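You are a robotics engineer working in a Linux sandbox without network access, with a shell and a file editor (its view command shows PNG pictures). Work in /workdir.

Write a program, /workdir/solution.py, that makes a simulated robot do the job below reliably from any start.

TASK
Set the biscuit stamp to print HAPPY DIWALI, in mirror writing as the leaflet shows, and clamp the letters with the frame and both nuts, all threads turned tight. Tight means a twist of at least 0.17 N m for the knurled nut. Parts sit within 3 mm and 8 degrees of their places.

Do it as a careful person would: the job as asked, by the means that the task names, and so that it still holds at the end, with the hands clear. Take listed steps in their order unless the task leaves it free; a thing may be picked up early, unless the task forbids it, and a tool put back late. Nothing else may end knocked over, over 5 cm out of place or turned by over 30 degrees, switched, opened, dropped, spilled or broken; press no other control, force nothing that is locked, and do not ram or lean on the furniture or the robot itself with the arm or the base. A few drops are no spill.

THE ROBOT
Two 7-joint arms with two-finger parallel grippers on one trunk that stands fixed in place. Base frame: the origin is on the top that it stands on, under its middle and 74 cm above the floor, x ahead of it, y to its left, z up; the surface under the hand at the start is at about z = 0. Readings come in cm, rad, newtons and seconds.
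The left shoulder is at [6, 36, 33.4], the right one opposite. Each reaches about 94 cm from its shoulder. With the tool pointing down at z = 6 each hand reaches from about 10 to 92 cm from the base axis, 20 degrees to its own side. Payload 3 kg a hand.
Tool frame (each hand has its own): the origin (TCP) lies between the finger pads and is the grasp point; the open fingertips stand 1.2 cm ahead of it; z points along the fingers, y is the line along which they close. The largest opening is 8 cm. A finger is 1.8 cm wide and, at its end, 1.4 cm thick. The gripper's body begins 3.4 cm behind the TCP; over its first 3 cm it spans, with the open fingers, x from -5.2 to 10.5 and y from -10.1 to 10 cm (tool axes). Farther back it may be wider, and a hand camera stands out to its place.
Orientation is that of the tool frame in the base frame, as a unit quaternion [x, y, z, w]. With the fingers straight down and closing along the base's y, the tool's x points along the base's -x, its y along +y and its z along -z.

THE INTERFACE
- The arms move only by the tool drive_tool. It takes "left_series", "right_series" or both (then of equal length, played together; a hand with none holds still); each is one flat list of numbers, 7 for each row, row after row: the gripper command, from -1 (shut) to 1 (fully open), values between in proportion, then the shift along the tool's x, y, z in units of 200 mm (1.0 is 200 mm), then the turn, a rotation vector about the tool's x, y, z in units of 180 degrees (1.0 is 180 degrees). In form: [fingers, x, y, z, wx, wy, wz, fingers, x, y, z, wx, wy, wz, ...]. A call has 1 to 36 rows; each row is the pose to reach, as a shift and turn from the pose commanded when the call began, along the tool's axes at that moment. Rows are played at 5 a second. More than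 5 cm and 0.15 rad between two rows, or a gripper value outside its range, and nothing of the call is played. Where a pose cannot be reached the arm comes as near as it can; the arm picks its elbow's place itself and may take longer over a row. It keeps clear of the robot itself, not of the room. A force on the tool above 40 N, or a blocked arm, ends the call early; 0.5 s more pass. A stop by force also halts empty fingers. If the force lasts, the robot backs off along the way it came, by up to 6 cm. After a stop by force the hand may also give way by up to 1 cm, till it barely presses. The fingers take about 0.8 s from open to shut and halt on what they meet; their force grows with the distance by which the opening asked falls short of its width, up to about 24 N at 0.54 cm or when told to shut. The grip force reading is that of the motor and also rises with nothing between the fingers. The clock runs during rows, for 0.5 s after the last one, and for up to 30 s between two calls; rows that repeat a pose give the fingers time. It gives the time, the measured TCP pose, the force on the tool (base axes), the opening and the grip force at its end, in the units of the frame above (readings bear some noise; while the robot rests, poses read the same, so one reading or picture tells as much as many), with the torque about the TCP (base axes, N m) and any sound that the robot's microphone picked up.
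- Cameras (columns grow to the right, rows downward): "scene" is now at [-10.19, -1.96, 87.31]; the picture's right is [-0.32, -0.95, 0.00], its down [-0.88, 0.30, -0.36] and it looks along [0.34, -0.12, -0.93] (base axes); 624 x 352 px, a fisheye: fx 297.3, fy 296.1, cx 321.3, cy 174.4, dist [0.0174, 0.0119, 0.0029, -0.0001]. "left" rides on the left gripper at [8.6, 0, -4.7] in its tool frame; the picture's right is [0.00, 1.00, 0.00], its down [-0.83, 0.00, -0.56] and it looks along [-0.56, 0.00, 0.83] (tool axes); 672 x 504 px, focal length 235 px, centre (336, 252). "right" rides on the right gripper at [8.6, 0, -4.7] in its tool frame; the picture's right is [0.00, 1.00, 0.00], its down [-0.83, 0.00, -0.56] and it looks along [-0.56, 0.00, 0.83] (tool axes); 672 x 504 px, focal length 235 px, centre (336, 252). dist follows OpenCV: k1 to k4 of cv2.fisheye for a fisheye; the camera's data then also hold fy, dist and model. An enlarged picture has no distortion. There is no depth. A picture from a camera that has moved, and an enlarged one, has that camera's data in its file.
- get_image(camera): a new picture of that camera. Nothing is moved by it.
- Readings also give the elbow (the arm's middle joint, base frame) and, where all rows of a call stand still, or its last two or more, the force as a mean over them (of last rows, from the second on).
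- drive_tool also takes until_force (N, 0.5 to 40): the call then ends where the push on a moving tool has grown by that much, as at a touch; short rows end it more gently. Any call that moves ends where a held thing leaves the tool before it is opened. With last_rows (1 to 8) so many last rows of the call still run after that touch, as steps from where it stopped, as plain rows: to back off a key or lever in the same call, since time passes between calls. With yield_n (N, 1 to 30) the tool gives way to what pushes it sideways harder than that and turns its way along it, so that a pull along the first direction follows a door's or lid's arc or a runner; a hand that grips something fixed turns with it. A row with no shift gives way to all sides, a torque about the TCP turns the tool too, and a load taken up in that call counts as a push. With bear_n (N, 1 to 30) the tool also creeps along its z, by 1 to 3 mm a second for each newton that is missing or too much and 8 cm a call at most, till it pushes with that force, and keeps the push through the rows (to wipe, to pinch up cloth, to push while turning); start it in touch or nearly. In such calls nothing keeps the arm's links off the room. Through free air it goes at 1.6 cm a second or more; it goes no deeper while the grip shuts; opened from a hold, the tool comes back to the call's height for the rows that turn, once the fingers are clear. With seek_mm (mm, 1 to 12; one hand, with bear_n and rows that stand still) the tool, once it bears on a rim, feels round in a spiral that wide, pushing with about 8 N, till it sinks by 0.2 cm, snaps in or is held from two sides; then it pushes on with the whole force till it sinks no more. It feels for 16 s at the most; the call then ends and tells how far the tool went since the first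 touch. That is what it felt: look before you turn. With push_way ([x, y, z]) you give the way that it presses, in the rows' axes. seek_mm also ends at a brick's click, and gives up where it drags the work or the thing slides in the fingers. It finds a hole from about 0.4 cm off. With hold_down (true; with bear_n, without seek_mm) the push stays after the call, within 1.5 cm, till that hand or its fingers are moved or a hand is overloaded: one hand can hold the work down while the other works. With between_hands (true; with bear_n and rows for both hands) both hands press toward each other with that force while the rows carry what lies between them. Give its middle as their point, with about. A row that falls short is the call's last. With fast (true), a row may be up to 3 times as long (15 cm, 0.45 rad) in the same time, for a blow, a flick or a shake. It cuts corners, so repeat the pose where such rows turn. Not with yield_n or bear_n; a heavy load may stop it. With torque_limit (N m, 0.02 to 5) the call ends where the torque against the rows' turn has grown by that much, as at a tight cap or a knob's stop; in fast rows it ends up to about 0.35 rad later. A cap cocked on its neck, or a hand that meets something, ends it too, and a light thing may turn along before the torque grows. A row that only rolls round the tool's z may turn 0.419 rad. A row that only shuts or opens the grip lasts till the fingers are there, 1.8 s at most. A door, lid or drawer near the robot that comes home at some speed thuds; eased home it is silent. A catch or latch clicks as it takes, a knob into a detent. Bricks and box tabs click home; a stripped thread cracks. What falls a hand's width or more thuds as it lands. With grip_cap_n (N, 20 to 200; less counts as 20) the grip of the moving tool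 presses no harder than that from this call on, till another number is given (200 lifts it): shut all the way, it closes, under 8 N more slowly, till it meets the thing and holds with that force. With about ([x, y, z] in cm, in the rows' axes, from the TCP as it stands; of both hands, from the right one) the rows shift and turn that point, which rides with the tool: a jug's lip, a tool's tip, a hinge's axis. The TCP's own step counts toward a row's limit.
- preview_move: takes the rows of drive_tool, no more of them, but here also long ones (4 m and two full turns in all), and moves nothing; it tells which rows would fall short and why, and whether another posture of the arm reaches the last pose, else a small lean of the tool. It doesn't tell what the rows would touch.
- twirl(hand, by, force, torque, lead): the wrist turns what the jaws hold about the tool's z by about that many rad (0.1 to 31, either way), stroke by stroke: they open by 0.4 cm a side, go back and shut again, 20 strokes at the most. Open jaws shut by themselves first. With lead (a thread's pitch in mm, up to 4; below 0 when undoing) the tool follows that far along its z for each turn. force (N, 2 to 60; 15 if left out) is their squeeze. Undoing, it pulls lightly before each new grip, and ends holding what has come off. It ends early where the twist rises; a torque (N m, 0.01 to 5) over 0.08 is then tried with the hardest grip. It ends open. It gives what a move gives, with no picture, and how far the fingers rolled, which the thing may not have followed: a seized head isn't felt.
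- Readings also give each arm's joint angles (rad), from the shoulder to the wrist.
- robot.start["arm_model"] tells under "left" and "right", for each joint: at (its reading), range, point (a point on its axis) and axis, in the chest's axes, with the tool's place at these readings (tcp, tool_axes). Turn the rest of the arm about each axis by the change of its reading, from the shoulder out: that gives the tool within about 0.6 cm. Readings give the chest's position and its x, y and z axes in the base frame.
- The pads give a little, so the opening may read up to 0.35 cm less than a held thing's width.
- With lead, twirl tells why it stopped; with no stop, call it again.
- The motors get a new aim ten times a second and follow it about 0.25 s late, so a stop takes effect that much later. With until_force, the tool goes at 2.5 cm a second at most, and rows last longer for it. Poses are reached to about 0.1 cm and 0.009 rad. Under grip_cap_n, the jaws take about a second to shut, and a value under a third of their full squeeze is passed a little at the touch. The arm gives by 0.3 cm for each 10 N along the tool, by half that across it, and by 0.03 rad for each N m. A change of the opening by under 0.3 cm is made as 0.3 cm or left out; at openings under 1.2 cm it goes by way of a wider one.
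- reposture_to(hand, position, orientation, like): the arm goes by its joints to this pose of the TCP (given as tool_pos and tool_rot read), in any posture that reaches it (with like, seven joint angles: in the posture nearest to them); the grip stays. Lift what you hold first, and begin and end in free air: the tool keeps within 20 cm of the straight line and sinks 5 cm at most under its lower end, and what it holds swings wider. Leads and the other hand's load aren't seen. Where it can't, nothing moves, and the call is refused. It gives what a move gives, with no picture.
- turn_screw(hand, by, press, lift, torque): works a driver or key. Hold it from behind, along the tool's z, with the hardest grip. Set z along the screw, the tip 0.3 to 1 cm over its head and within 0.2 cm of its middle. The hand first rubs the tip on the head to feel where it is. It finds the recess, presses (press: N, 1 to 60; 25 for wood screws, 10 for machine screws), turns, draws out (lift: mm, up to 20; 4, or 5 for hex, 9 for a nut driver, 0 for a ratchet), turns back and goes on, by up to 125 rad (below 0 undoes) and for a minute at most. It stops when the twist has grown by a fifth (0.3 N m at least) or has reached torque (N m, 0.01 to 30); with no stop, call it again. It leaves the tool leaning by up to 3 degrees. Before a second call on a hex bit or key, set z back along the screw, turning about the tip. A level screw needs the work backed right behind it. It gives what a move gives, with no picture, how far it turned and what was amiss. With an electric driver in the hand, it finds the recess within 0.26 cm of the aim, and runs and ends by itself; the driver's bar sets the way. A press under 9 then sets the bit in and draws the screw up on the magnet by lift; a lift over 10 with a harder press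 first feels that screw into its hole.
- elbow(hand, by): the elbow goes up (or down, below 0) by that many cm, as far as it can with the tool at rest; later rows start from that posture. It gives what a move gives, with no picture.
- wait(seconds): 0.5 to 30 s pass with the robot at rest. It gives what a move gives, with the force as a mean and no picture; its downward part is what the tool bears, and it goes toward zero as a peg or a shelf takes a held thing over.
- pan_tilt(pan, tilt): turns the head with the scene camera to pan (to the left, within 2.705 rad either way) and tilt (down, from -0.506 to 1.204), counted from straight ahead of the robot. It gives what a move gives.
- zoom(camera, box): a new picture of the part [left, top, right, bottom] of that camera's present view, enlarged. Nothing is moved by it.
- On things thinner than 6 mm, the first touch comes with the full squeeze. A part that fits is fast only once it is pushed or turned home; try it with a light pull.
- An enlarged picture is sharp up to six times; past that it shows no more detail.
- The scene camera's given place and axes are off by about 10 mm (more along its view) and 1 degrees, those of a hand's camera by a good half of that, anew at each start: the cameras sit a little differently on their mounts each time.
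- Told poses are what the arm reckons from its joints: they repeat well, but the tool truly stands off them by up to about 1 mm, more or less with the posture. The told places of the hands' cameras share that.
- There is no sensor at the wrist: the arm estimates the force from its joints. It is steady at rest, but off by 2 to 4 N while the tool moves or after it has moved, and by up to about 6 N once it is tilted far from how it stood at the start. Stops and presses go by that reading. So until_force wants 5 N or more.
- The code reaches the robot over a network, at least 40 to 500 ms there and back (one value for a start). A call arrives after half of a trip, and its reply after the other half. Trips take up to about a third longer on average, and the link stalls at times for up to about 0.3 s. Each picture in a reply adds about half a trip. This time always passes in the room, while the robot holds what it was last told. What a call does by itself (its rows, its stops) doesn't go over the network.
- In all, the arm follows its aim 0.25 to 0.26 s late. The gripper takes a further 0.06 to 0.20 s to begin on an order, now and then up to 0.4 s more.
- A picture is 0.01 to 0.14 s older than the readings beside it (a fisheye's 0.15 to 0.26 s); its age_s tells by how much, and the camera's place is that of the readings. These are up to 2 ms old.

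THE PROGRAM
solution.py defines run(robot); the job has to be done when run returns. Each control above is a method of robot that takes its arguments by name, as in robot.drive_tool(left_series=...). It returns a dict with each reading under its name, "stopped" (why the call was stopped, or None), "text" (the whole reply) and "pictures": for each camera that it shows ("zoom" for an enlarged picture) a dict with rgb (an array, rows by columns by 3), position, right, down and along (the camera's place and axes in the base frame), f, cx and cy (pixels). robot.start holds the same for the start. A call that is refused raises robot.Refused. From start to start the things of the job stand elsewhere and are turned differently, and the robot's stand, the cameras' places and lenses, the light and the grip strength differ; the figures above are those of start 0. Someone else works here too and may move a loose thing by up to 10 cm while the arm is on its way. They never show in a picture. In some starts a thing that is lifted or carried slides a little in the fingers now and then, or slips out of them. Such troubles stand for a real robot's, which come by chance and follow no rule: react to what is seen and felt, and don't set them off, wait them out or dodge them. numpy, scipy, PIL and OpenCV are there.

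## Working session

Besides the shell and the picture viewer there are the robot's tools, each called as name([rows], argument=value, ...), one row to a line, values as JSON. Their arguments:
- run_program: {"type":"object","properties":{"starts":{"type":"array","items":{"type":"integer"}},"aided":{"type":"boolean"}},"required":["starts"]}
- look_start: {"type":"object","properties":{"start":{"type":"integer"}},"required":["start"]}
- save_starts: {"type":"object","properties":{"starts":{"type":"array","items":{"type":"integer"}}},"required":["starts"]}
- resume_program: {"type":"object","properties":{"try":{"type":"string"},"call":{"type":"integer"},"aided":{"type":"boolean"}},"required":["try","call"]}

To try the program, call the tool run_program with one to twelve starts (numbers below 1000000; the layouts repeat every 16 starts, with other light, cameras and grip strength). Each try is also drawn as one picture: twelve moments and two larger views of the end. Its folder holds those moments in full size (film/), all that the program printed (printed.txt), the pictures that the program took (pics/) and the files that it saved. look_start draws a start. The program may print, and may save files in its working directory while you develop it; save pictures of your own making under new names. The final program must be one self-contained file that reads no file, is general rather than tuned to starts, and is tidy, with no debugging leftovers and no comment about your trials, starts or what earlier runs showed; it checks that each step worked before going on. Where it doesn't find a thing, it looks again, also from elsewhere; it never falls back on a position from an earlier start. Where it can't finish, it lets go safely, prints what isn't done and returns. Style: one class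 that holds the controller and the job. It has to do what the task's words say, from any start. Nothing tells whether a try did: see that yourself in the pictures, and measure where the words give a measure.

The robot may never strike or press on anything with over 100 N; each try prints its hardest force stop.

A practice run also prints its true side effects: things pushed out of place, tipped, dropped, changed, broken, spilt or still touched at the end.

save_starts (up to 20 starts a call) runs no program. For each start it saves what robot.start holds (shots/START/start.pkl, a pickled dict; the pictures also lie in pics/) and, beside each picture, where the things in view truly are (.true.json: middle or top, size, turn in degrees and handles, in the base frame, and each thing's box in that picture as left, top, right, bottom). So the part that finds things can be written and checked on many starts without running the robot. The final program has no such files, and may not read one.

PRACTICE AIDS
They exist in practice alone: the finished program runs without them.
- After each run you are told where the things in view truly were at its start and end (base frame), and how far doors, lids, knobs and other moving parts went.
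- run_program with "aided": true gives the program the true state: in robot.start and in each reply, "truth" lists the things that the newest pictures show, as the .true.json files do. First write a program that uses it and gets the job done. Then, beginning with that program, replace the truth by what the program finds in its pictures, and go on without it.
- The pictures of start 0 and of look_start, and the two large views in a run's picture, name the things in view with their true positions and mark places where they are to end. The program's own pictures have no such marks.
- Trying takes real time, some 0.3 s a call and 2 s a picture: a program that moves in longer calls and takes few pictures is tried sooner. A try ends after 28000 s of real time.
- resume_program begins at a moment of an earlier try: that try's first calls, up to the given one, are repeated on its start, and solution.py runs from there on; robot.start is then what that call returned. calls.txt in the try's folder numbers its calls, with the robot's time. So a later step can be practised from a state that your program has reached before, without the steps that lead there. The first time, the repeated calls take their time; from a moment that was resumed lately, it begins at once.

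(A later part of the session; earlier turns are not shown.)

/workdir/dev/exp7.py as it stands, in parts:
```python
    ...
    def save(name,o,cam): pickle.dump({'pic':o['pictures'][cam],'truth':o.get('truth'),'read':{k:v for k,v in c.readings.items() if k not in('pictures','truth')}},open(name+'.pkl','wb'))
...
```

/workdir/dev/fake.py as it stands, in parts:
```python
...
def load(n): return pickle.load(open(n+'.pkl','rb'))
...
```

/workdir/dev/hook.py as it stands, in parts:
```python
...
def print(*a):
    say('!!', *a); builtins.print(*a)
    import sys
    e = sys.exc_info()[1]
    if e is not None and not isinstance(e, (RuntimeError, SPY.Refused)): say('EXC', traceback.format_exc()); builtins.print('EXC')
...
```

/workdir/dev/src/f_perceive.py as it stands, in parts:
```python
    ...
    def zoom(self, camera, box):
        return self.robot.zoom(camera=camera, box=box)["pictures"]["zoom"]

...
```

run_program(starts=[32,33,34,35,36,37,38,39,40,41,42,43])

```text
start 32: the program ran to its end; ended at 806 s after 463 calls; force stops 0; side effects: none; picture: runs/037_start32/film.png
truly, at the start (base frame, cm): stamp block middle [38.3, -1.8, 1.9], turned -90.0 degrees; letter a tile middle [49.2, 2.1, 1.2], turned -8.0 degrees; letter y tile middle [36.0, -21.6, 1.6], turned -90.0 degrees; letter i tile middle [47.0, 28.2, 1.6], turned 136.0 degrees; letter w tile middle [23.0, -15.3, 1.2], turned 172.0 degrees; letter l tile middle [25.0, -38.0, 1.2], turned -32.0 degrees; letter i tile middle [48.3, 7.8, 1.2], turned 30.0 degrees; teal frame middle [23.9, -27.5, 1.7], turned -1.0 degrees; knurled nut middle [44.1, -29.2, 0.9], turned -140.0 degrees; knurled nut middle [35.0, -30.1, 0.9], turned -152.0 degrees; stamp leaflet middle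 [62.1, -1.2, 13.3], turned -89.0 degrees; letter e tile middle [43.6, 29.3, 1.6], turned -90.0 degrees; frame tray middle [38.8, -23.8, 0.8], turned -90.0 degrees; letter t tile middle [36.0, -26.0, 1.6], turned -90.0 degrees; letter tray middle [37.4, 24.1, 0.7], turned -90.0 degrees; napkin middle [31.5, 49.3, 2.0], its own corners [[32.4, 50.7, 0.1], [21.8, 43.7, 0.3], [21.5, 53.3, 0.8], [31.9, 46.8, 5.4]], 19% lying open
truly, at the end (base frame, cm): stamp block middle [38.4, -1.8, 1.9], turned -93.0 degrees; letter h tile middle [40.5, -5.4, 3.0], turned -93.0 degrees; letter a tile middle [36.3, -0.8, 3.0], turned -92.0 degrees; letter p tile middle [40.6, -1.9, 3.0], turned -92.0 degrees; letter p tile middle [40.8, -0.1, 3.0], turned -93.0 degrees; letter y tile middle [40.8, 1.7, 3.0], turned -93.0 degrees; letter d tile middle [36.0, -6.1, 3.0], turned -93.0 degrees; letter i tile middle [36.1, -4.3, 3.0], turned 87.0 degrees; letter w tile middle [36.2, -2.6, 3.0], turned -92.0 degrees; letter a tile middle [40.6, -3.6, 3.0], turned -92.0 degrees; letter l tile middle [36.4, 0.9, 3.0], turned -92.0 degrees; letter i tile middle [36.5, 2.7, 3.0], turned -92.0 degrees; teal frame middle [38.4, -1.8, 3.1], turned -92.0 degrees; knurled nut middle [38.1, -9.0, 3.3], turned 34.0 degrees; knurled nut middle [38.8, 5.4, 3.3], turned 150.0 degrees
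The stamp is set and clamped.

start 33: the program ran to its end; ended at 922 s after 482 calls; force stops 0; side effects: none; picture: runs/037_start33/film.png
truly, at the start (base frame, cm): stamp block middle [36.0, -6.3, 1.9], turned -91.0 degrees; letter h tile middle [38.5, 23.4, 1.6], turned -90.0 degrees; letter a tile middle [54.0, 24.8, 1.2], turned 178.0 degrees; letter p tile middle [13.7, 7.7, 1.2], turned -137.0 degrees; letter y tile middle [36.0, -26.6, 1.6], turned -90.0 degrees; letter d tile middle [20.5, 3.2, 1.2], turned 6.0 degrees; letter i tile middle [45.7, 3.9, 1.2], turned 48.0 degrees; letter w tile middle [48.0, -1.4, 1.2], turned 162.0 degrees; letter a tile middle [38.5, 18.2, 1.6], turned -90.0 degrees; letter i tile middle [40.6, 13.8, 1.6], turned 158.0 degrees; teal frame middle [24.8, -36.7, 1.7], turned 70.0 degrees; knurled nut middle [23.6, -18.6, 0.5], turned -8.0 degrees; stamp leaflet middle [61.9, -4.9, 13.3], turned -88.0 degrees; letter e tile middle [44.7, 23.4, 1.6], turned -90.0 degrees; letter tray middle [38.5, 18.2, 0.7], turned -90.0 degrees; frame tray middle [38.8, -28.8, 0.8], turned -90.0 degrees
truly, at the end (base frame, cm): stamp block middle [36.1, -6.3, 1.9], turned -93.0 degrees; letter h tile middle [38.1, -9.9, 3.0], turned -93.0 degrees; letter a tile middle [33.9, -5.3, 3.0], turned -93.0 degrees; letter p tile middle [38.4, -4.6, 3.0], turned -92.0 degrees; letter p tile middle [38.3, -6.4, 3.0], turned -92.0 degrees; letter y tile middle [38.5, -2.9, 3.0], turned -93.0 degrees; letter d tile middle [33.6, -10.6, 3.0], turned -93.0 degrees; letter i tile middle [34.1, -1.7, 3.0], turned -93.0 degrees; letter w tile middle [33.8, -7.0, 3.0], turned -92.0 degrees; letter a tile middle [38.2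, -8.1, 3.0], turned -93.0 degrees; letter l tile middle [34.0, -3.5, 3.0], turned -93.0 degrees; letter i tile middle [33.7, -8.8, 3.0], turned 87.0 degrees; teal frame middle [36.0, -6.3, 3.1], turned 87.0 degrees; knurled nut middle [36.5, 0.9, 3.3], turned 80.0 degrees; knurled nut middle [35.7, -13.5, 3.3], turned -6.0 degrees
While placing the frame: no free way for the left arm.
The stamp is set and clamped.

start 34: the program ran to its end; ended at 968 s after 548 calls; force stops 0; side effects: none; picture: runs/037_start34/film.png
truly, at the start (base frame, cm): stamp block middle [38.8, 4.1, 1.9], turned -83.0 degrees; letter h tile middle [38.8, 32.9, 1.6], turned -90.0 degrees; letter a tile middle [47.3, 26.7, 1.6], turned -26.0 degrees; letter p tile middle [49.0, 14.8, 1.2], turned 173.0 degrees; letter p tile middle [9.6, 19.8, 1.2], turned -71.0 degrees; letter d tile middle [33.0, 43.0, 1.2], turned 168.0 degrees; letter i tile middle [28.0, 6.4, 1.2], turned -117.0 degrees; letter a tile middle [38.8, 27.7, 1.6], turned -90.0 degrees; letter i tile middle [29.4, 14.7, 1.2], turned 93.0 degrees; teal frame middle [44.8, -18.8, 2.3], turned -90.0 degrees; knurled nut middle [28.7, 0.3, 0.5], turned 0.0 degrees; stamp leaflet middle [63.3, 8.2, 13.3], turned -90.0 degrees; letter e tile middle [45.0, 32.9, 1.6], turned -90.0 degrees; letter tray middle [38.8, 27.7, 0.7], turned -90.0 degrees; napkin middle [31.5, 54.3, 2.0], its own corners [[32.4, 55.7, 0.1], [21.8, 48.7, 0.3], [21.5, 58.3, 0.8], [31.9, 51.8, 5.4]], 19% lying open; frame tray middle [38.8, -18.7, 0.8], turned -90.0 degrees
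truly, at the end (base frame, cm): stamp block middle [38.9, 3.9, 1.9], turned -86.0 degrees; letter h tile middle [41.3, 0.6, 3.0], turned -86.0 degrees; letter a tile middle [36.6, 4.6, 3.0], turned -85.0 degrees; letter p tile middle [41.0, 4.1, 3.0], turned -86.0 degrees; letter p tile middle [40.9, 5.9, 3.0], turned -86.0 degrees; letter y tile middle [40.8, 7.6, 3.0], turned -86.0 degrees; letter d tile middle [37.0, -0.6, 3.0], turned -86.0 degrees; letter i tile middle [36.8, 1.1, 3.0], turned -86.0 degrees; letter w tile middle [36.7, 2.9, 3.0], turned -86.0 degrees; letter a tile middle [41.2, 2.4, 3.0], turned -86.0 degrees; letter l tile middle [36.5, 6.4, 3.0], turned -86.0 degrees; letter i tile middle [36.3, 8.2, 3.0], turned 94.0 degrees; teal frame middle [38.8, 3.9, 3.1], turned -86.0 degrees; knurled nut middle [39.4, -3.2, 3.3], turned -82.0 degrees; knurled nut middle [38.3, 11.1, 3.3], turned 121.0 degrees
The stamp is set and clamped.

start 35: the program ran to its end; ended at 843 s after 493 calls; force stops 0; side effects: none; picture: runs/037_start35/film.png
truly, at the start (base frame, cm): stamp block middle [36.8, -4.8, 1.9], turned -90.0 degrees; letter h tile middle [38.8, 22.9, 1.6], turned -90.0 degrees; letter a tile middle [45.6, 31.2, 1.2], turned 132.0 degrees; letter p tile middle [23.9, 15.1, 1.2], turned 58.0 degrees; letter p tile middle [20.6, 6.3, 1.2], turned -53.0 degrees; letter d tile middle [48.8, -14.7, 1.2], turned 36.0 degrees; letter i tile middle [46.3, 2.3, 1.2], turned -127.0 degrees; letter w tile middle [41.3, -37.7, 1.6], turned -5.0 degrees; letter a tile middle [38.8, 17.7, 1.6], turned -90.0 degrees; letter l tile middle [20.5, 1.4, 1.2], turned -131.0 degrees; teal frame middle [24.6, -19.6, 1.5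], turned 90.0 degrees; knurled nut middle [22.0, -37.3, 0.5], turned 168.0 degrees; knurled nut middle [48.7, -34.2, 0.9], turned -122.0 degrees; stamp leaflet middle [61.8, -6.6, 13.3], turned -90.0 degrees; letter e tile middle [45.0, 22.9, 1.6], turned -90.0 degrees; frame tray middle [38.8, -28.8, 0.8], turned -90.0 degrees
truly, at the end (base frame, cm): stamp block middle [36.8, -4.7, 1.9], turned -93.0 degrees; letter h tile middle [38.9, -8.3, 3.0], turned -92.0 degrees; letter a tile middle [34.7, -3.7, 3.0], turned -92.0 degrees; letter p tile middle [39.1, -3.0, 3.0], turned -93.0 degrees; letter p tile middle [39.0, -4.8, 3.0], turned -93.0 degrees; letter y tile middle [39.2, -1.2, 3.0], turned -93.0 degrees; letter d tile middle [34.4, -9.0, 3.0], turned -93.0 degrees; letter i tile middle [34.9, -0.1, 3.0], turned -93.0 degrees; letter w tile middle [34.6, -5.4, 3.0], turned -92.0 degrees; letter a tile middle [39.0, -6.5, 3.0], turned -93.0 degrees; letter l tile middle [34.8, -1.9, 3.0], turned -93.0 degrees; letter i tile middle [34.5, -7.2, 3.0], turned -93.0 degrees; teal frame middle [36.8, -4.7, 3.1], turned 87.0 degrees; knurled nut middle [36.4, -11.9, 3.3], turned -124.0 degrees; knurled nut middle [37.2, 2.5, 3.3], turned 30.0 degrees
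The stamp is set and clamped.

start 36: the program ran to its end; ended at 1068 s after 559 calls; force stops 0; side effects: none; picture: runs/037_start36/film.png
truly, at the start (base frame, cm): stamp block middle [35.7, 6.3, 1.9], turned -83.0 degrees; letter h tile middle [38.8, 32.9, 1.6], turned -90.0 degrees; letter a tile middle [19.8, 9.0, 1.2], turned -40.0 degrees; letter p tile middle [23.9, 17.4, 1.2], turned 163.0 degrees; letter p tile middle [45.7, 41.6, 1.2], turned 119.0 degrees; letter d tile middle [48.7, 13.8, 1.2], turned 115.0 degrees; letter i tile middle [20.4, 34.5, 1.2], turned 124.0 degrees; letter a tile middle [38.8, 27.7, 1.6], turned -90.0 degrees; letter l tile middle [48.1, 8.6, 1.2], turned -96.0 degrees; letter i tile middle [22.4, 27.0, 1.2], turned 4.0 degrees; teal frame middle [52.1, -25.4, 1.9], turned 160.0 degrees; knurled nut middle [51.7, -19.4, 0.5], turned 98.0 degrees; knurled nut middle [46.9, -1.2, 0.5], turned -61.0 degrees; letter e tile middle [45.0, 32.9, 1.6], turned -90.0 degrees; letter tray middle [38.8, 27.7, 0.7], turned -90.0 degrees; stamp leaflet middle [62.5, 7.2, 13.3], turned -91.0 degrees
truly, at the end (base frame, cm): stamp block middle [35.9, 6.4, 1.9], turned -86.0 degrees; letter h tile middle [38.3, 3.1, 3.0], turned -86.0 degrees; letter a tile middle [38.2, 4.9, 3.0], turned -86.0 degrees; letter p tile middle [38.1, 6.6, 3.0], turned -86.0 degrees; letter p tile middle [37.9, 8.4, 3.0], turned -86.0 degrees; letter y tile middle [37.8, 10.2, 3.0], turned -86.0 degrees; letter d tile middle [34.0, 1.9, 3.0], turned -86.0 degrees; letter i tile middle [33.3, 10.7, 3.0], turned -85.0 degrees; letter w tile middle [33.8, 5.4, 3.0], turned -86.0 degrees; letter a tile middle [33.6, 7.2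, 3.0], turned -85.0 degrees; letter l tile middle [33.4, 8.9, 3.0], turned -85.0 degrees; letter i tile middle [33.9, 3.7, 3.0], turned 94.0 degrees; teal frame middle [35.8, 6.4, 3.1], turned -86.0 degrees; knurled nut middle [35.3, 13.6, 3.3], turned 160.0 degrees; knurled nut middle [36.4, -0.7, 3.3], turned 54.0 degrees
The stamp is set and clamped.

start 37: the program ran to its end; ended at 913 s after 449 calls; force stops 0; side effects: none; picture: runs/037_start37/film.png
truly, at the start (base frame, cm): stamp block middle [38.5, -0.6, 1.9], turned -87.0 degrees; letter h tile middle [38.6, 26.0, 1.6], turned -93.0 degrees; letter p tile middle [41.7, 39.5, 1.2], turned -9.0 degrees; letter p tile middle [28.8, 24.9, 1.6], turned -20.0 degrees; letter y tile middle [36.0, -21.6, 1.6], turned -90.0 degrees; letter d tile middle [48.7, 5.2, 1.2], turned -34.0 degrees; letter i tile middle [23.7, 15.5, 1.2], turned -146.0 degrees; letter l tile middle [46.2, -43.1, 1.2], turned 40.0 degrees; teal frame middle [26.9, -36.7, 1.8], turned 86.0 degrees; knurled nut middle [43.0, -16.3, 0.9], turned -36.0 degrees; stamp leaflet middle [62.4, -0.5, 13.3], turned -92.0 degrees; frame tray middle [38.8, -23.8, 0.8], turned -90.0 degrees; letter t tile middle [36.0, -26.0, 1.6], turned -90.0 degrees; letter e tile middle [44.8, 25.7, 1.6], turned -93.0 degrees; letter tray middle [38.3, 20.8, 0.7], turned -93.0 degrees; napkin middle [31.5, 49.3, 2.0], its own corners [[32.4, 50.7, 0.1], [21.8, 43.7, 0.3], [21.5, 53.3, 0.8], [31.9, 46.8, 5.4]], 19% lying open
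truly, at the end (base frame, cm): stamp block middle [38.8, -0.6, 1.9], turned -88.0 degrees; letter h tile middle [41.1, -4.1, 3.0], turned -88.0 degrees; letter a tile middle [36.6, 0.2, 3.0], turned -88.0 degrees; letter p tile middle [41.0, -0.6, 3.0], turned -89.0 degrees; letter p tile middle [41.0, 1.2, 3.0], turned -88.0 degrees; letter y tile middle [40.9, 3.0, 3.0], turned -89.0 degrees; letter d tile middle [36.7, -5.1, 3.0], turned -88.0 degrees; letter i tile middle [36.5, 3.7, 3.0], turned 92.0 degrees; letter w tile middle [36.6, -1.6, 3.0], turned -88.0 degrees; letter a tile middle [41.1, -2.3, 3.0], turned -89.0 degrees; letter l tile middle [36.5, 1.9, 3.0], turned -88.0 degrees; letter i tile middle [36.6, -3.3, 3.0], turned -88.0 degrees; teal frame middle [38.8, -0.7, 3.1], turned 92.0 degrees; knurled nut middle [39.0, -7.8, 3.3], turned 1.0 degrees; knurled nut middle [38.6, 6.6, 3.3], turned 133.0 degrees
The stamp is set and clamped.

start 38: the program ran to its end; ended at 893 s after 480 calls; force stops 0; side effects: none; picture: runs/037_start38/film.png
truly, at the start (base frame, cm): stamp block middle [36.8, 5.2, 1.9], turned -90.0 degrees; letter h tile middle [40.0, 34.1, 1.6], turned -89.0 degrees; letter a tile middle [18.0, 22.0, 1.2], turned 177.0 degrees; letter p tile middle [45.6, 12.2, 1.2], turned 60.0 degrees; letter p tile middle [24.5, 17.9, 1.2], turned 159.0 degrees; letter d tile middle [36.2, 35.6, 1.6], turned 169.0 degrees; letter i tile middle [27.6, 12.7, 1.2], turned 42.0 degrees; letter a tile middle [40.1, 28.9, 1.6], turned -89.0 degrees; letter i tile middle [29.6, 34.2, 1.6], turned 1.0 degrees; teal frame middle [32.6, -33.5, 1.7], turned -70.0 degrees; knurled nut middle [27.1, 4.7, 0.5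], turned -19.0 degrees; knurled nut middle [47.8, -13.7, 0.9], turned -146.0 degrees; stamp leaflet middle [63.3, 4.2, 13.3], turned -91.0 degrees; letter e tile middle [46.2, 34.2, 1.6], turned -89.0 degrees; frame tray middle [38.8, -18.8, 0.8], turned -90.0 degrees; letter tray middle [40.1, 28.9, 0.7], turned -89.0 degrees
truly, at the end (base frame, cm): stamp block middle [36.7, 5.3, 1.9], turned -91.0 degrees; letter h tile middle [38.8, 1.7, 3.0], turned 89.0 degrees; letter a tile middle [34.5, 6.2, 3.0], turned -91.0 degrees; letter p tile middle [39.0, 7.0, 3.0], turned -91.0 degrees; letter p tile middle [38.9, 5.2, 3.0], turned -91.0 degrees; letter y tile middle [39.0, 8.8, 3.0], turned -91.0 degrees; letter d tile middle [34.4, 0.9, 3.0], turned -92.0 degrees; letter i tile middle [34.4, 2.6, 3.0], turned 89.0 degrees; letter w tile middle [34.4, 4.4, 3.0], turned -91.0 degrees; letter a tile middle [38.9, 3.5, 3.0], turned -91.0 degrees; letter l tile middle [34.5, 7.9, 3.0], turned -91.0 degrees; letter i tile middle [34.6, 9.7, 3.0], turned -91.0 degrees; teal frame middle [36.7, 5.3, 3.1], turned -92.0 degrees; knurled nut middle [36.5, -1.9, 3.3], turned 64.0 degrees; knurled nut middle [36.9, 12.5, 3.3], turned -27.0 degrees
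The stamp is set and clamped.

start 39: the program ran to its end; ended at 910 s after 532 calls; force stops 0; side effects: none; picture: runs/037_start39/film.png
truly, at the start (base frame, cm): stamp block middle [33.6, 5.7, 1.9], turned -81.0 degrees; letter h tile middle [33.8, 32.9, 1.6], turned -90.0 degrees; letter a tile middle [22.9, 13.2, 1.2], turned 153.0 degrees; letter p tile middle [53.8, 29.7, 1.2], turned -81.0 degrees; letter p tile middle [30.8, 45.1, 1.2], turned 24.0 degrees; letter d tile middle [20.1, -4.9, 1.2], turned -87.0 degrees; letter i tile middle [28.2, 39.0, 1.2], turned 123.0 degrees; letter w tile middle [7.0, -6.9, 1.2], turned 142.0 degrees; letter a tile middle [33.8, 27.7, 1.6], turned -90.0 degrees; letter l tile middle [24.7, -0.7, 1.2], turned -46.0 degrees; letter i tile middle [15.4, 17.5, 1.2], turned 127.0 degrees; teal frame middle [39.8, -18.8, 2.3], turned -90.0 degrees; knurled nut middle [17.3, 10.0, 0.5], turned 43.0 degrees; knurled nut middle [47.4, -32.3, 0.5], turned -14.0 degrees; letter e tile middle [40.0, 32.9, 1.6], turned -90.0 degrees; stamp leaflet middle [57.1, 3.6, 13.3], turned -87.0 degrees
truly, at the end (base frame, cm): stamp block middle [33.8, 5.6, 1.9], turned -84.0 degrees; letter h tile middle [36.3, 2.3, 3.0], turned -84.0 degrees; letter a tile middle [36.2, 4.1, 3.0], turned -84.0 degrees; letter p tile middle [36.0, 5.8, 3.0], turned -84.0 degrees; letter p tile middle [35.8, 7.6, 3.0], turned -85.0 degrees; letter y tile middle [35.7, 9.3, 3.0], turned -84.0 degrees; letter d tile middle [32.0, 1.0, 3.0], turned -84.0 degrees; letter i tile middle [31.2, 9.7, 3.0], turned 96.0 degrees; letter w tile middle [31.7, 4.5, 3.0], turned -84.0 degrees; letter a tile middle [31.5, 6.2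, 3.0], turned -84.0 degrees; letter l tile middle [31.4, 8.0, 3.0], turned -84.0 degrees; letter i tile middle [31.9, 2.8, 3.0], turned 96.0 degrees; teal frame middle [33.7, 5.5, 3.1], turned -84.0 degrees; knurled nut middle [34.5, -1.6, 3.3], turned -51.0 degrees; knurled nut middle [33.1, 12.8, 3.3], turned 46.0 degrees
The stamp is set and clamped.

start 40: the program ran to its end; ended at 887 s after 512 calls; force stops 0; side effects: none; picture: runs/037_start40/film.png
truly, at the start (base frame, cm): stamp block middle [38.7, -3.0, 1.9], turned -96.0 degrees; letter h tile middle [38.2, 23.6, 1.6], turned -88.0 degrees; letter a tile middle [30.8, 16.5, 1.6], turned -100.0 degrees; letter p tile middle [27.1, -3.8, 1.2], turned 163.0 degrees; letter p tile middle [22.8, 11.5, 1.2], turned -5.0 degrees; letter y tile middle [36.0, -26.6, 1.6], turned -90.0 degrees; letter d tile middle [57.7, 23.1, 1.2], turned -61.0 degrees; letter i tile middle [48.4, -9.5, 1.2], turned 83.0 degrees; letter w tile middle [30.7, -29.1, 1.6], turned -34.0 degrees; letter a tile middle [38.4, 18.4, 1.6], turned -88.0 degrees; letter l tile middle [41.7, -23.1, 1.6], turned 77.0 degrees; letter i tile middle [21.0, 2.4, 1.2], turned -8.0 degrees; teal frame middle [36.0, -44.2, 1.4], turned -169.0 degrees; knurled nut middle [43.3, -37.1, 0.9], turned -52.0 degrees; knurled nut middle [26.0, -13.0, 0.5], turned 92.0 degrees; frame tray middle [38.8, -28.8, 0.8], turned -90.0 degrees
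truly, at the end (base frame, cm): stamp block middle [38.9, -2.7, 1.9], turned -98.0 degrees; letter h tile middle [40.6, -6.5, 3.0], turned -98.0 degrees; letter a tile middle [40.8, -4.7, 3.0], turned -98.0 degrees; letter p tile middle [41.1, -3.0, 3.0], turned -98.0 degrees; letter p tile middle [41.3, -1.3, 3.0], turned -99.0 degrees; letter y tile middle [41.6, 0.5, 3.0], turned -99.0 degrees; letter d tile middle [36.0, -6.7, 3.0], turned -99.0 degrees; letter i tile middle [37.3, 2.0, 3.0], turned -98.0 degrees; letter w tile middle [36.6, -3.2, 3.0], turned -98.0 degrees; letter a tile middle [36.8, -1.5, 3.0], turned -98.0 degrees; letter l tile middle [37.1, 0.2, 3.0], turned -98.0 degrees; letter i tile middle [36.3, -5.0, 3.0], turned 82.0 degrees; teal frame middle [38.9, -2.6, 3.1], turned -99.0 degrees; knurled nut middle [40.0, 4.5, 3.3], turned 85.0 degrees; knurled nut middle [37.8, -9.8, 3.3], turned 60.0 degrees
The stamp is set and clamped.

start 41: the program ran to its end; ended at 388 s after 327 calls; force stops 0; side effects: none; picture: runs/037_start41/film.png
truly, at the start (base frame, cm): stamp block middle [31.8, 0.2, 1.9], turned -90.0 degrees; letter h tile middle [33.8, 27.9, 1.6], turned -90.0 degrees; letter y tile middle [31.0, -21.6, 1.6], turned -90.0 degrees; letter i tile middle [40.7, -8.6, 1.2], turned -47.0 degrees; letter w tile middle [17.6, -34.3, 1.2], turned 146.0 degrees; letter a tile middle [33.8, 22.7, 1.6], turned -90.0 degrees; letter l tile middle [41.2, 7.8, 1.2], turned -121.0 degrees; letter i tile middle [50.5, 27.3, 1.2], turned -105.0 degrees; teal frame middle [17.3, -20.8, 1.5], turned 110.0 degrees; knurled nut middle [21.3, -12.2, 0.5], turned -117.0 degrees; knurled nut middle [16.4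, -39.0, 0.5], turned -166.0 degrees; stamp leaflet middle [56.3, 0.1, 13.3], turned -89.0 degrees; letter e tile middle [40.0, 27.9, 1.6], turned -90.0 degrees; frame tray middle [33.8, -23.8, 0.8], turned -90.0 degrees; letter t tile middle [31.0, -26.0, 1.6], turned -90.0 degrees; letter tray middle [33.8, 22.7, 0.7], turned -90.0 degrees
truly, at the end (base frame, cm): stamp block middle [31.8, 0.2, 1.9], turned -90.0 degrees; letter h tile middle [34.0, -3.3, 3.0], turned 91.0 degrees; letter a tile middle [21.3, 10.1, 1.2], turned 152.0 degrees; letter p tile middle [34.0, 0.2, 3.0], turned -90.0 degrees; letter p tile middle [34.0, 2.0, 3.0], turned -90.0 degrees; letter y tile middle [34.0, 3.7, 3.0], turned -90.0 degrees; letter d tile middle [29.6, -4.2, 3.0], turned -90.0 degrees; letter i tile middle [29.6, -2.5, 3.0], turned -89.0 degrees; letter w tile middle [16.1, -34.5, 1.2], turned 108.0 degrees; letter a tile middle [34.0, -1.6, 3.0], turned -90.0 degrees; letter l tile middle [41.2, 7.8, 1.2], turned -121.0 degrees; letter i tile middle [60.0, 27.9, 1.2], turned -105.0 degrees; teal frame middle [17.3, -20.8, 1.5], turned 110.0 degrees; knurled nut middle [21.3, -12.2, 0.5], turned -117.0 degrees
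While placing the H tile: the H tile slipped out of the right hand.
While placing the H tile: the H tile slipped out of the right hand.
While placing the I tile: the fingers didn't close well on the I tile.
While placing the W tile: the fingers didn't close well on the W tile.
While placing the W tile: the W tile is out of reach.
While placing the W tile: the W tile is out of reach.
While placing the W tile: the W tile is out of reach.
While placing the W tile: the W tile is out of reach.
While placing the W tile: the W tile is out of reach.
Not done: placing the W tile, placing the A tile, placing the L tile, placing the I tile, placing the frame, placing the nut, placing the nut, tightening a nut, tightening a nut.

start 42: the program ran to its end; ended at 1377 s after 709 calls; force stops 0; side effects: none; picture: runs/037_start42/film.png
truly, at the start (base frame, cm): stamp block middle [36.8, 5.2, 1.9], turned -90.0 degrees; letter h tile middle [38.9, 33.9, 1.6], turned -89.0 degrees; letter a tile middle [33.6, 32.6, 1.6], turned 124.0 degrees; letter p tile middle [46.3, 11.2, 1.2], turned -135.0 degrees; letter i tile middle [25.7, 43.8, 1.2], turned -84.0 degrees; letter a tile middle [39.0, 28.7, 1.6], turned -89.0 degrees; letter l tile middle [26.8, 10.6, 1.2], turned 47.0 degrees; letter i tile middle [12.3, 25.1, 1.2], turned -30.0 degrees; teal frame middle [33.6, -29.1, 2.1], turned -6.0 degrees; knurled nut middle [42.7, -18.8, 0.9], turned 172.0 degrees; knurled nut middle [46.6, 2.1, 0.5], turned -56.0 degrees; letter e tile middle [45.1, 34.0, 1.6], turned -89.0 degrees; stamp leaflet middle [62.7, 4.5, 13.3], turned -89.0 degrees; letter tray middle [39.0, 28.7, 0.7], turned -89.0 degrees; frame tray middle [38.8, -18.8, 0.8],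 turned -90.0 degrees; napkin middle [31.5, 54.3, 2.0], its own corners [[32.4, 55.7, 0.1], [21.8, 48.7, 0.3], [21.5, 58.3, 0.8], [31.9, 51.8, 5.4]], 19% lying open
truly, at the end (base frame, cm): stamp block middle [36.8, 5.1, 1.9], turned -93.0 degrees; letter h tile middle [38.8, 1.5, 3.0], turned -92.0 degrees; letter a tile middle [34.6, 6.1, 3.0], turned -92.0 degrees; letter p tile middle [39.0, 5.0, 3.0], turned -92.0 degrees; letter p tile middle [39.1, 6.8, 3.0], turned -93.0 degrees; letter y tile middle [39.1, 8.5, 3.0], turned -92.0 degrees; letter d tile middle [34.3, 0.8, 3.0], turned -93.0 degrees; letter i tile middle [34.8, 9.6, 3.0], turned -93.0 degrees; letter w tile middle [34.5, 4.3, 3.0], turned -92.0 degrees; letter a tile middle [38.9, 3.3, 3.0], turned -93.0 degrees; letter l tile middle [34.7, 7.8, 3.0], turned -92.0 degrees; letter i tile middle [34.4, 2.5, 3.0], turned 87.0 degrees; teal frame middle [36.7, 5.0, 3.1], turned -93.0 degrees; knurled nut middle [37.1, 12.3, 3.3], turned 156.0 degrees; knurled nut middle [36.4, -2.1, 3.3], turned -118.0 degrees
While placing the H tile: the H tile slipped out of the right hand.
While placing the H tile: the tile slipped out of the left hand.
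While placing the H tile: the fingers didn't close well on the H tile.
While placing the P tile: the P tile slipped out of the right hand.
While placing the frame: the frame slipped out of the left hand.
The stamp is set and clamped.

start 43: the program ran to its end; ended at 1047 s after 550 calls; force stops 0; side effects: none; picture: runs/037_start43/film.png
truly, at the start (base frame, cm): stamp block middle [36.8, -4.8, 1.9], turned -90.0 degrees; letter h tile middle [33.6, 17.7, 1.6], turned 0.0 degrees; letter a tile middle [46.9, 27.1, 1.6], turned -5.0 degrees; letter p tile middle [22.9, 8.0, 1.2], turned -157.0 degrees; letter p tile middle [40.5, 21.8, 1.6], turned -124.0 degrees; letter y tile middle [36.0, -26.6, 1.6], turned -90.0 degrees; letter d tile middle [29.5, -13.4, 1.2], turned -13.0 degrees; letter i tile middle [21.5, 24.1, 1.2], turned -2.0 degrees; letter w tile middle [48.4, -10.9, 1.2], turned -112.0 degrees; letter a tile middle [38.8, 17.7, 1.6], turned 0.0 degrees; letter l tile middle [23.6, -41.1, 1.2], turned 171.0 degrees; letter i tile middle [21.1, 14.1, 1.2], turned 121.0 degrees; teal frame middle [48.5, -39.0, 2.1], turned -179.0 degrees; knurled nut middle [26.8, -4.4, 0.5], turned 17.0 degrees; knurled nut middle [36.9, -38.0, 0.9], turned 117.0 degrees; stamp leaflet middle [62.5, -5.9, 13.3], turned -92.0 degrees
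truly, at the end (base frame, cm): stamp block middle [36.7, -4.6, 1.9], turned -92.0 degrees; letter h tile middle [38.9, -8.2, 3.0], turned 89.0 degrees; letter a tile middle [34.5, -3.7, 3.0], turned -92.0 degrees; letter p tile middle [39.0, -2.9, 3.0], turned -92.0 degrees; letter p tile middle [38.9, -4.7, 3.0], turned -91.0 degrees; letter y tile middle [39.0, -1.2, 3.0], turned -92.0 degrees; letter d tile middle [34.4, -9.0, 3.0], turned -92.0 degrees; letter i tile middle [34.6, -0.2, 3.0], turned -92.0 degrees; letter w tile middle [34.5, -5.5, 3.0], turned -92.0 degrees; letter a tile middle [38.8, -6.4, 3.0], turned -92.0 degrees; letter l tile middle [34.6, -1.9, 3.0], turned -92.0 degrees; letter i tile middle [34.4, -7.2, 3.0], turned 88.0 degrees; teal frame middle [36.7, -4.7, 3.1], turned -92.0 degrees; knurled nut middle [36.5, -11.8, 3.3], turned -83.0 degrees; knurled nut middle [37.0, 2.6, 3.3], turned -105.0 degrees
The stamp is set and clamped.
```

View /workdir/runs/037_start41/film.png

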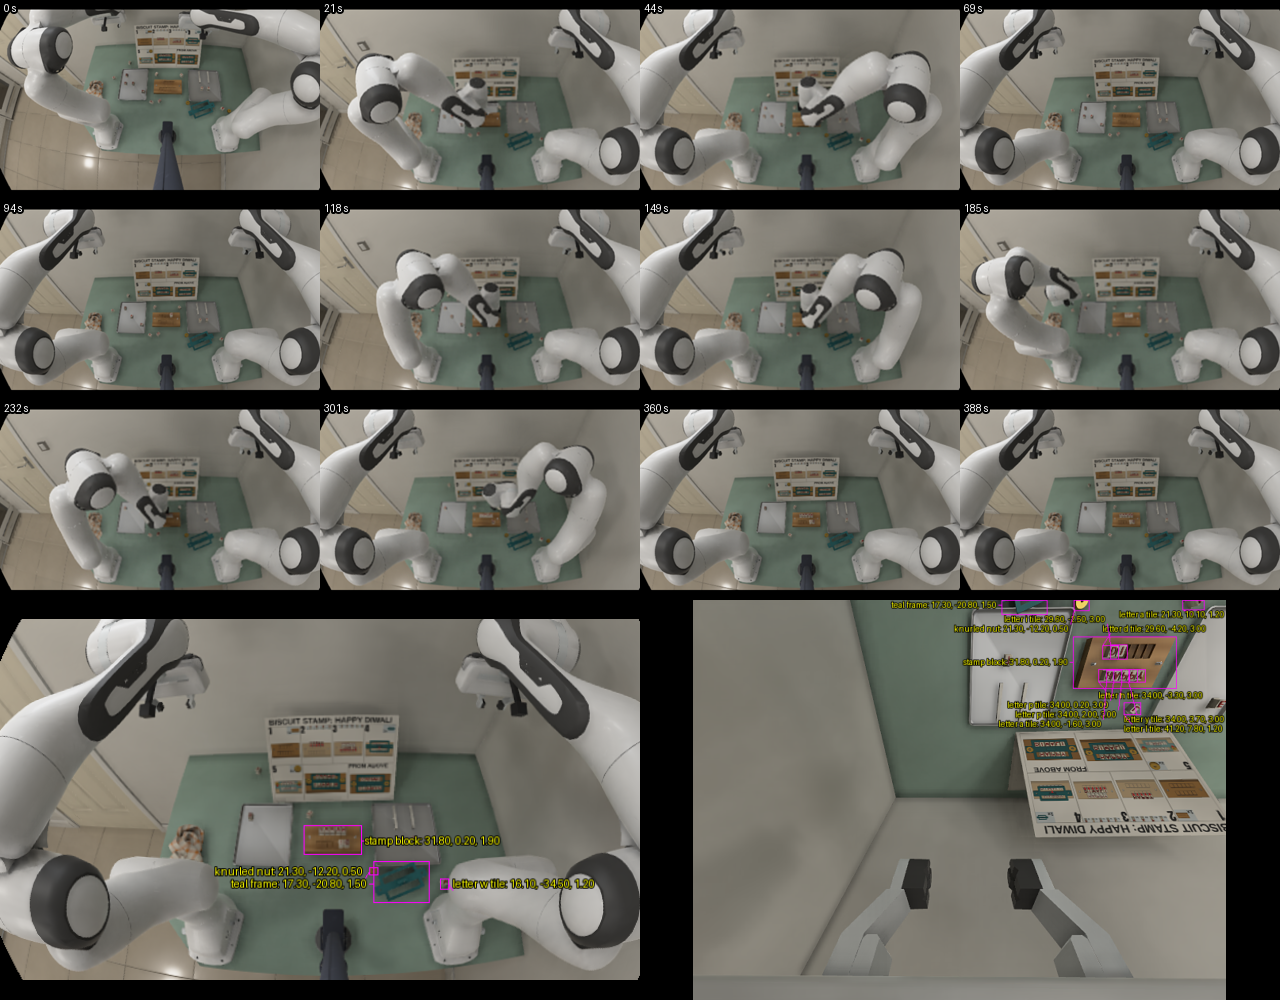

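```bash
cd /workdir; ls runs/037_start41 runs/037_start41/pics | head -120 | tr '\n' ' '; tail -120 runs/037_start41/calls.txt | cut -c1-160
```

```text
runs/037_start41: calls.txt film film.png pics printed.txt solution.py  runs/037_start41/pics: 000_left.json 000_left.png 000_right.json 000_right.png 000_scene.json 000_scene.png 010_scene.json 010_scene.png 011_zoom.json 011_zoom.png 012_zoom.json 012_zoom.png 013_zoom.json 013_zoom.png 014_zoom.json 014_zoom.png 015_zoom.json 015_zoom.png 016_zoom.json 016_zoom.png 017_zoom.json 017_zoom.png 018_zoom.json 018_zoom.png 022_zoom.json 022_zoom.png 026_zoom.json 026_zoom.png 029_zoom.json 029_zoom.png 033_zoom.json 033_zoom.png 038_zoom.json 038_zoom.png 041_zoom.json 041_zoom.png 045_zoom.json 045_zoom.png 048_zoom.json 048_zoom.png 051_scene.json 051_scene.png 052_zoom.json 052_zoom.png 053_zoom.json 053_zoom.png 054_zoom.json 054_zoom.png 055_zoom.json 055_zoom.png 056_zoom.json 056_zoom.png 057_zoom.json 057_zoom.png 058_zoom.json 058_zoom.png 059_zoom.json 059_zoom.png 064_zoom.json 064_zoom.png 075_scene.json 075_scene.png 076_zoom.json 076_zoom.png 077_zoom.json 077_zoom.png 078_zoom.json 078_zoom.png 079_zoom.json 079_zoom.png 080_zoom.json 080_zoom.png 081_zoom.json 081_zoom.png 082_zoom.json 082_zoom.png 083_zoom.json 083_zoom.png 088_zoom.json 088_zoom.png 098_scene.json 098_scene.png 099_zoom.json 099_zoom.png 100_zoom.json 100_zoom.png 101_zoom.json 101_zoom.png 102_zoom.json 102_zoom.png 103_zoom.json 103_zoom.png 104_zoom.json 104_zoom.png 105_zoom.json 105_zoom.png 106_zoom.json 106_zoom.png 110_zoom.json 110_zoom.png 119_zoom.json 119_zoom.png 120_zoom.json 120_zoom.png 130_zoom.json 130_zoom.png 137_zoom.json 137_zoom.png 147_zoom.json 147_zoom.png 148_zoom.json 208 251.8 s reposture_to
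209 253.3 s drive_tool
210 253.4 s zoom
211 253.6 s zoom
212 254.7 s drive_tool
213 256.9 s drive_tool
214 257.9 s drive_tool
215 260.5 s drive_tool
216 261.5 s drive_tool
217 262.6 s drive_tool
218 264.0 s drive_tool
219 264.1 s zoom
220 266.9 s reposture_to
221 269.1 s reposture_to
222 270.6 s reposture_to
223 271.8 s drive_tool
224 271.9 s zoom
225 273.2 s drive_tool
226 274.0 s drive_tool
227 276.2 s drive_tool
228 277.3 s drive_tool
229 278.5 s drive_tool
230 279.5 s drive_tool
231 281.9 s drive_tool
232 283.8 s reposture_to
233 285.6 s reposture_to
234 285.7 s get_image
235 285.8 s zoom
236 286.0 s zoom
237 286.2 s zoom
238 286.3 s zoom
239 286.5 s zoom
240 286.7 s zoom
241 286.9 s zoom
242 287.0 s zoom
243 291.0 s reposture_to
244 292.4 s drive_tool
245 292.4 s zoom
246 295.1 s reposture_to
247 297.3 s reposture_to
248 298.4 s reposture_to
249 299.6 s drive_tool
250 299.7 s zoom
251 301.0 s drive_tool
252 301.8 s drive_tool
253 304.0 s drive_tool
254 304.9 s drive_tool
255 306.9 s drive_tool
256 308.5 s reposture_to
257 310.1 s drive_tool
258 310.1 s zoom
259 310.3 s zoom
260 311.4 s drive_tool
261 313.4 s drive_tool
262 314.3 s drive_tool
263 317.0 s drive_tool
264 318.0 s drive_tool
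265 319.1 s drive_tool
266 320.5 s drive_tool
267 320.6 s zoom
268 326.9 s reposture_to
269 328.8 s drive_tool
270 328.9 s zoom
271 334.3 s drive_tool
272 335.1 s drive_tool
273 337.6 s drive_tool
274 338.8 s drive_tool
275 340.0 s drive_tool
276 340.9 s drive_tool
277 343.1 s drive_tool
278 345.2 s reposture_to
279 345.3 s get_image
280 345.4 s zoom
281 345.6 s zoom
282 345.8 s zoom
283 345.9 s zoom
284 346.1 s zoom
285 346.2 s zoom
286 346.4 s zoom
287 346.6 s zoom
288 350.6 s reposture_to
289 351.6 s drive_tool
290 351.7 s zoom
291 360.3 s reposture_to
292 360.4 s get_image
293 360.5 s zoom
294 360.7 s zoom
295 360.9 s zoom
296 361.0 s zoom
297 361.2 s zoom
298 361.3 s zoom
299 361.5 s zoom
300 361.7 s zoom
301 369.2 s get_image
302 369.3 s zoom
303 369.5 s zoom
304 369.7 s zoom
305 369.8 s zoom
306 370.0 s zoom
307 370.2 s zoom
308 370.4 s zoom
309 370.5 s zoom
310 378.0 s get_image
311 378.1 s zoom
312 378.2 s zoom
313 378.4 s zoom
314 378.6 s zoom
315 378.8 s zoom
316 378.9 s zoom
317 379.1 s zoom
318 379.3 s zoom
319 386.6 s get_image
320 386.8 s zoom
321 386.9 s zoom
322 387.1 s zoom
323 387.3 s zoom
324 387.5 s zoom
325 387.7 s zoom
326 387.9 s zoom
327 388.1 s zoom
```

```bash
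cd /workdir; python - <<'EOF'
from PIL import Image
import json
ims=[Image.open(f'runs/037_start41/pics/{n}_zoom.png').convert('RGB') for n in (270,290)]
W=sum(i.width for i in ims); o=Image.new('RGB',(W,ims[0].height)); x=0
for i in ims: o.paste(i,(x,0)); x+=i.width
o.save('/tmp/m.png')
for n in (270,290): print(json.load(open(f'runs/037_start41/pics/{n}_zoom.json')))
EOF
```

```text
Traceback (most recent call last):
  File "<stdin>", line 3, in <module>
FileNotFoundError: [Errno 2] No such file or directory: 'runs/037_start41/pics/290_zoom.png'
```

View /tmp/m.png

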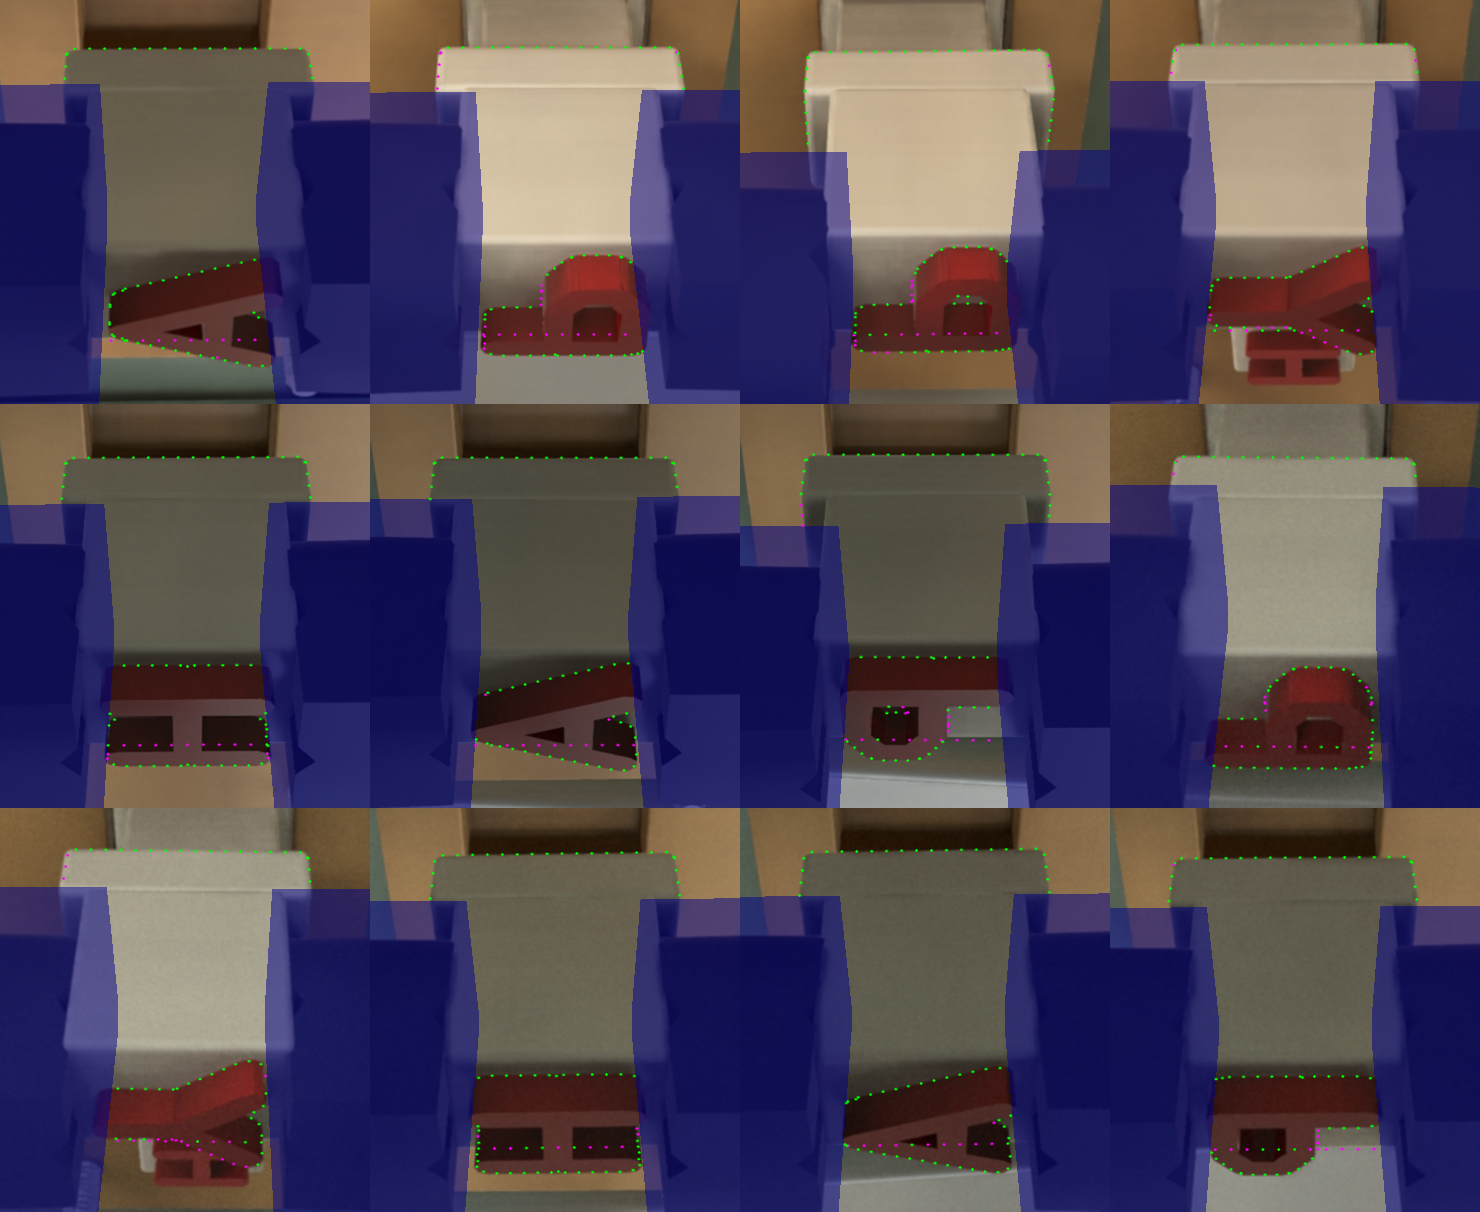

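```bash
cd /workdir; ls runs/037_start41/pics/*.png | sed 's#.*/##' | tail -60 | tr '\n' ' '; python - <<'EOF'
from PIL import Image
import json,glob
fs=[f for f in sorted(glob.glob('runs/037_start41/pics/*zoom.png')) if json.load(open(f[:-4]+'.json'))['position'][2]<50][-2:]
ims=[Image.open(f).convert('RGB') for f in fs]
W=sum(i.width for i in ims); o=Image.new('RGB',(W,ims[0].height)); x=0
for i in ims: o.paste(i,(x,0)); x+=i.width
o.save('/tmp/m2.png')
for f in fs: print(f,json.load(open(f[:-4]+'.json')))
EOF
```

```text
267_zoom.png 268_zoom.png 269_zoom.png 270_zoom.png 271_zoom.png 272_zoom.png 273_zoom.png 274_zoom.png 277_zoom.png 282_zoom.png 291_zoom.png 292_zoom.png 301_zoom.png 304_zoom.png 314_scene.png 315_zoom.png 316_zoom.png 317_zoom.png 318_zoom.png 319_zoom.png 320_zoom.png 321_zoom.png 322_zoom.png 325_zoom.png 327_scene.png 328_zoom.png 329_zoom.png 330_zoom.png 331_zoom.png 332_zoom.png 333_zoom.png 334_zoom.png 335_zoom.png 336_scene.png 337_zoom.png 338_zoom.png 339_zoom.png 340_zoom.png 341_zoom.png 342_zoom.png 343_zoom.png 344_zoom.png 345_scene.png 346_zoom.png 347_zoom.png 348_zoom.png 349_zoom.png 350_zoom.png 351_zoom.png 352_zoom.png 353_zoom.png 354_scene.png 355_zoom.png 356_zoom.png 357_zoom.png 358_zoom.png 359_zoom.png 360_zoom.png 361_zoom.png 362_zoom.png runs/037_start41/pics/304_zoom.png {'position': [22.41, -33.75, 16.85], 'right': [-0.0932, 0.9956, 0.0004], 'down': [0.9311, 0.0873, -0.3542], 'along': [-0.3527, -0.0327, -0.9352], 'f': 517.3, 'cx': 317.3, 'cy': 228.9, 'age_s': 0.027}
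runs/037_start41/pics/325_zoom.png {'position': [28.26, 2.21, 18.97], 'right': [0.4966, 0.868, -0.0012], 'down': [0.8412, -0.481, 0.2472], 'along': [0.2139, -0.1238, -0.969], 'f': 462.7, 'cx': 329.1, 'cy': 265.8, 'age_s': 0.053}
```

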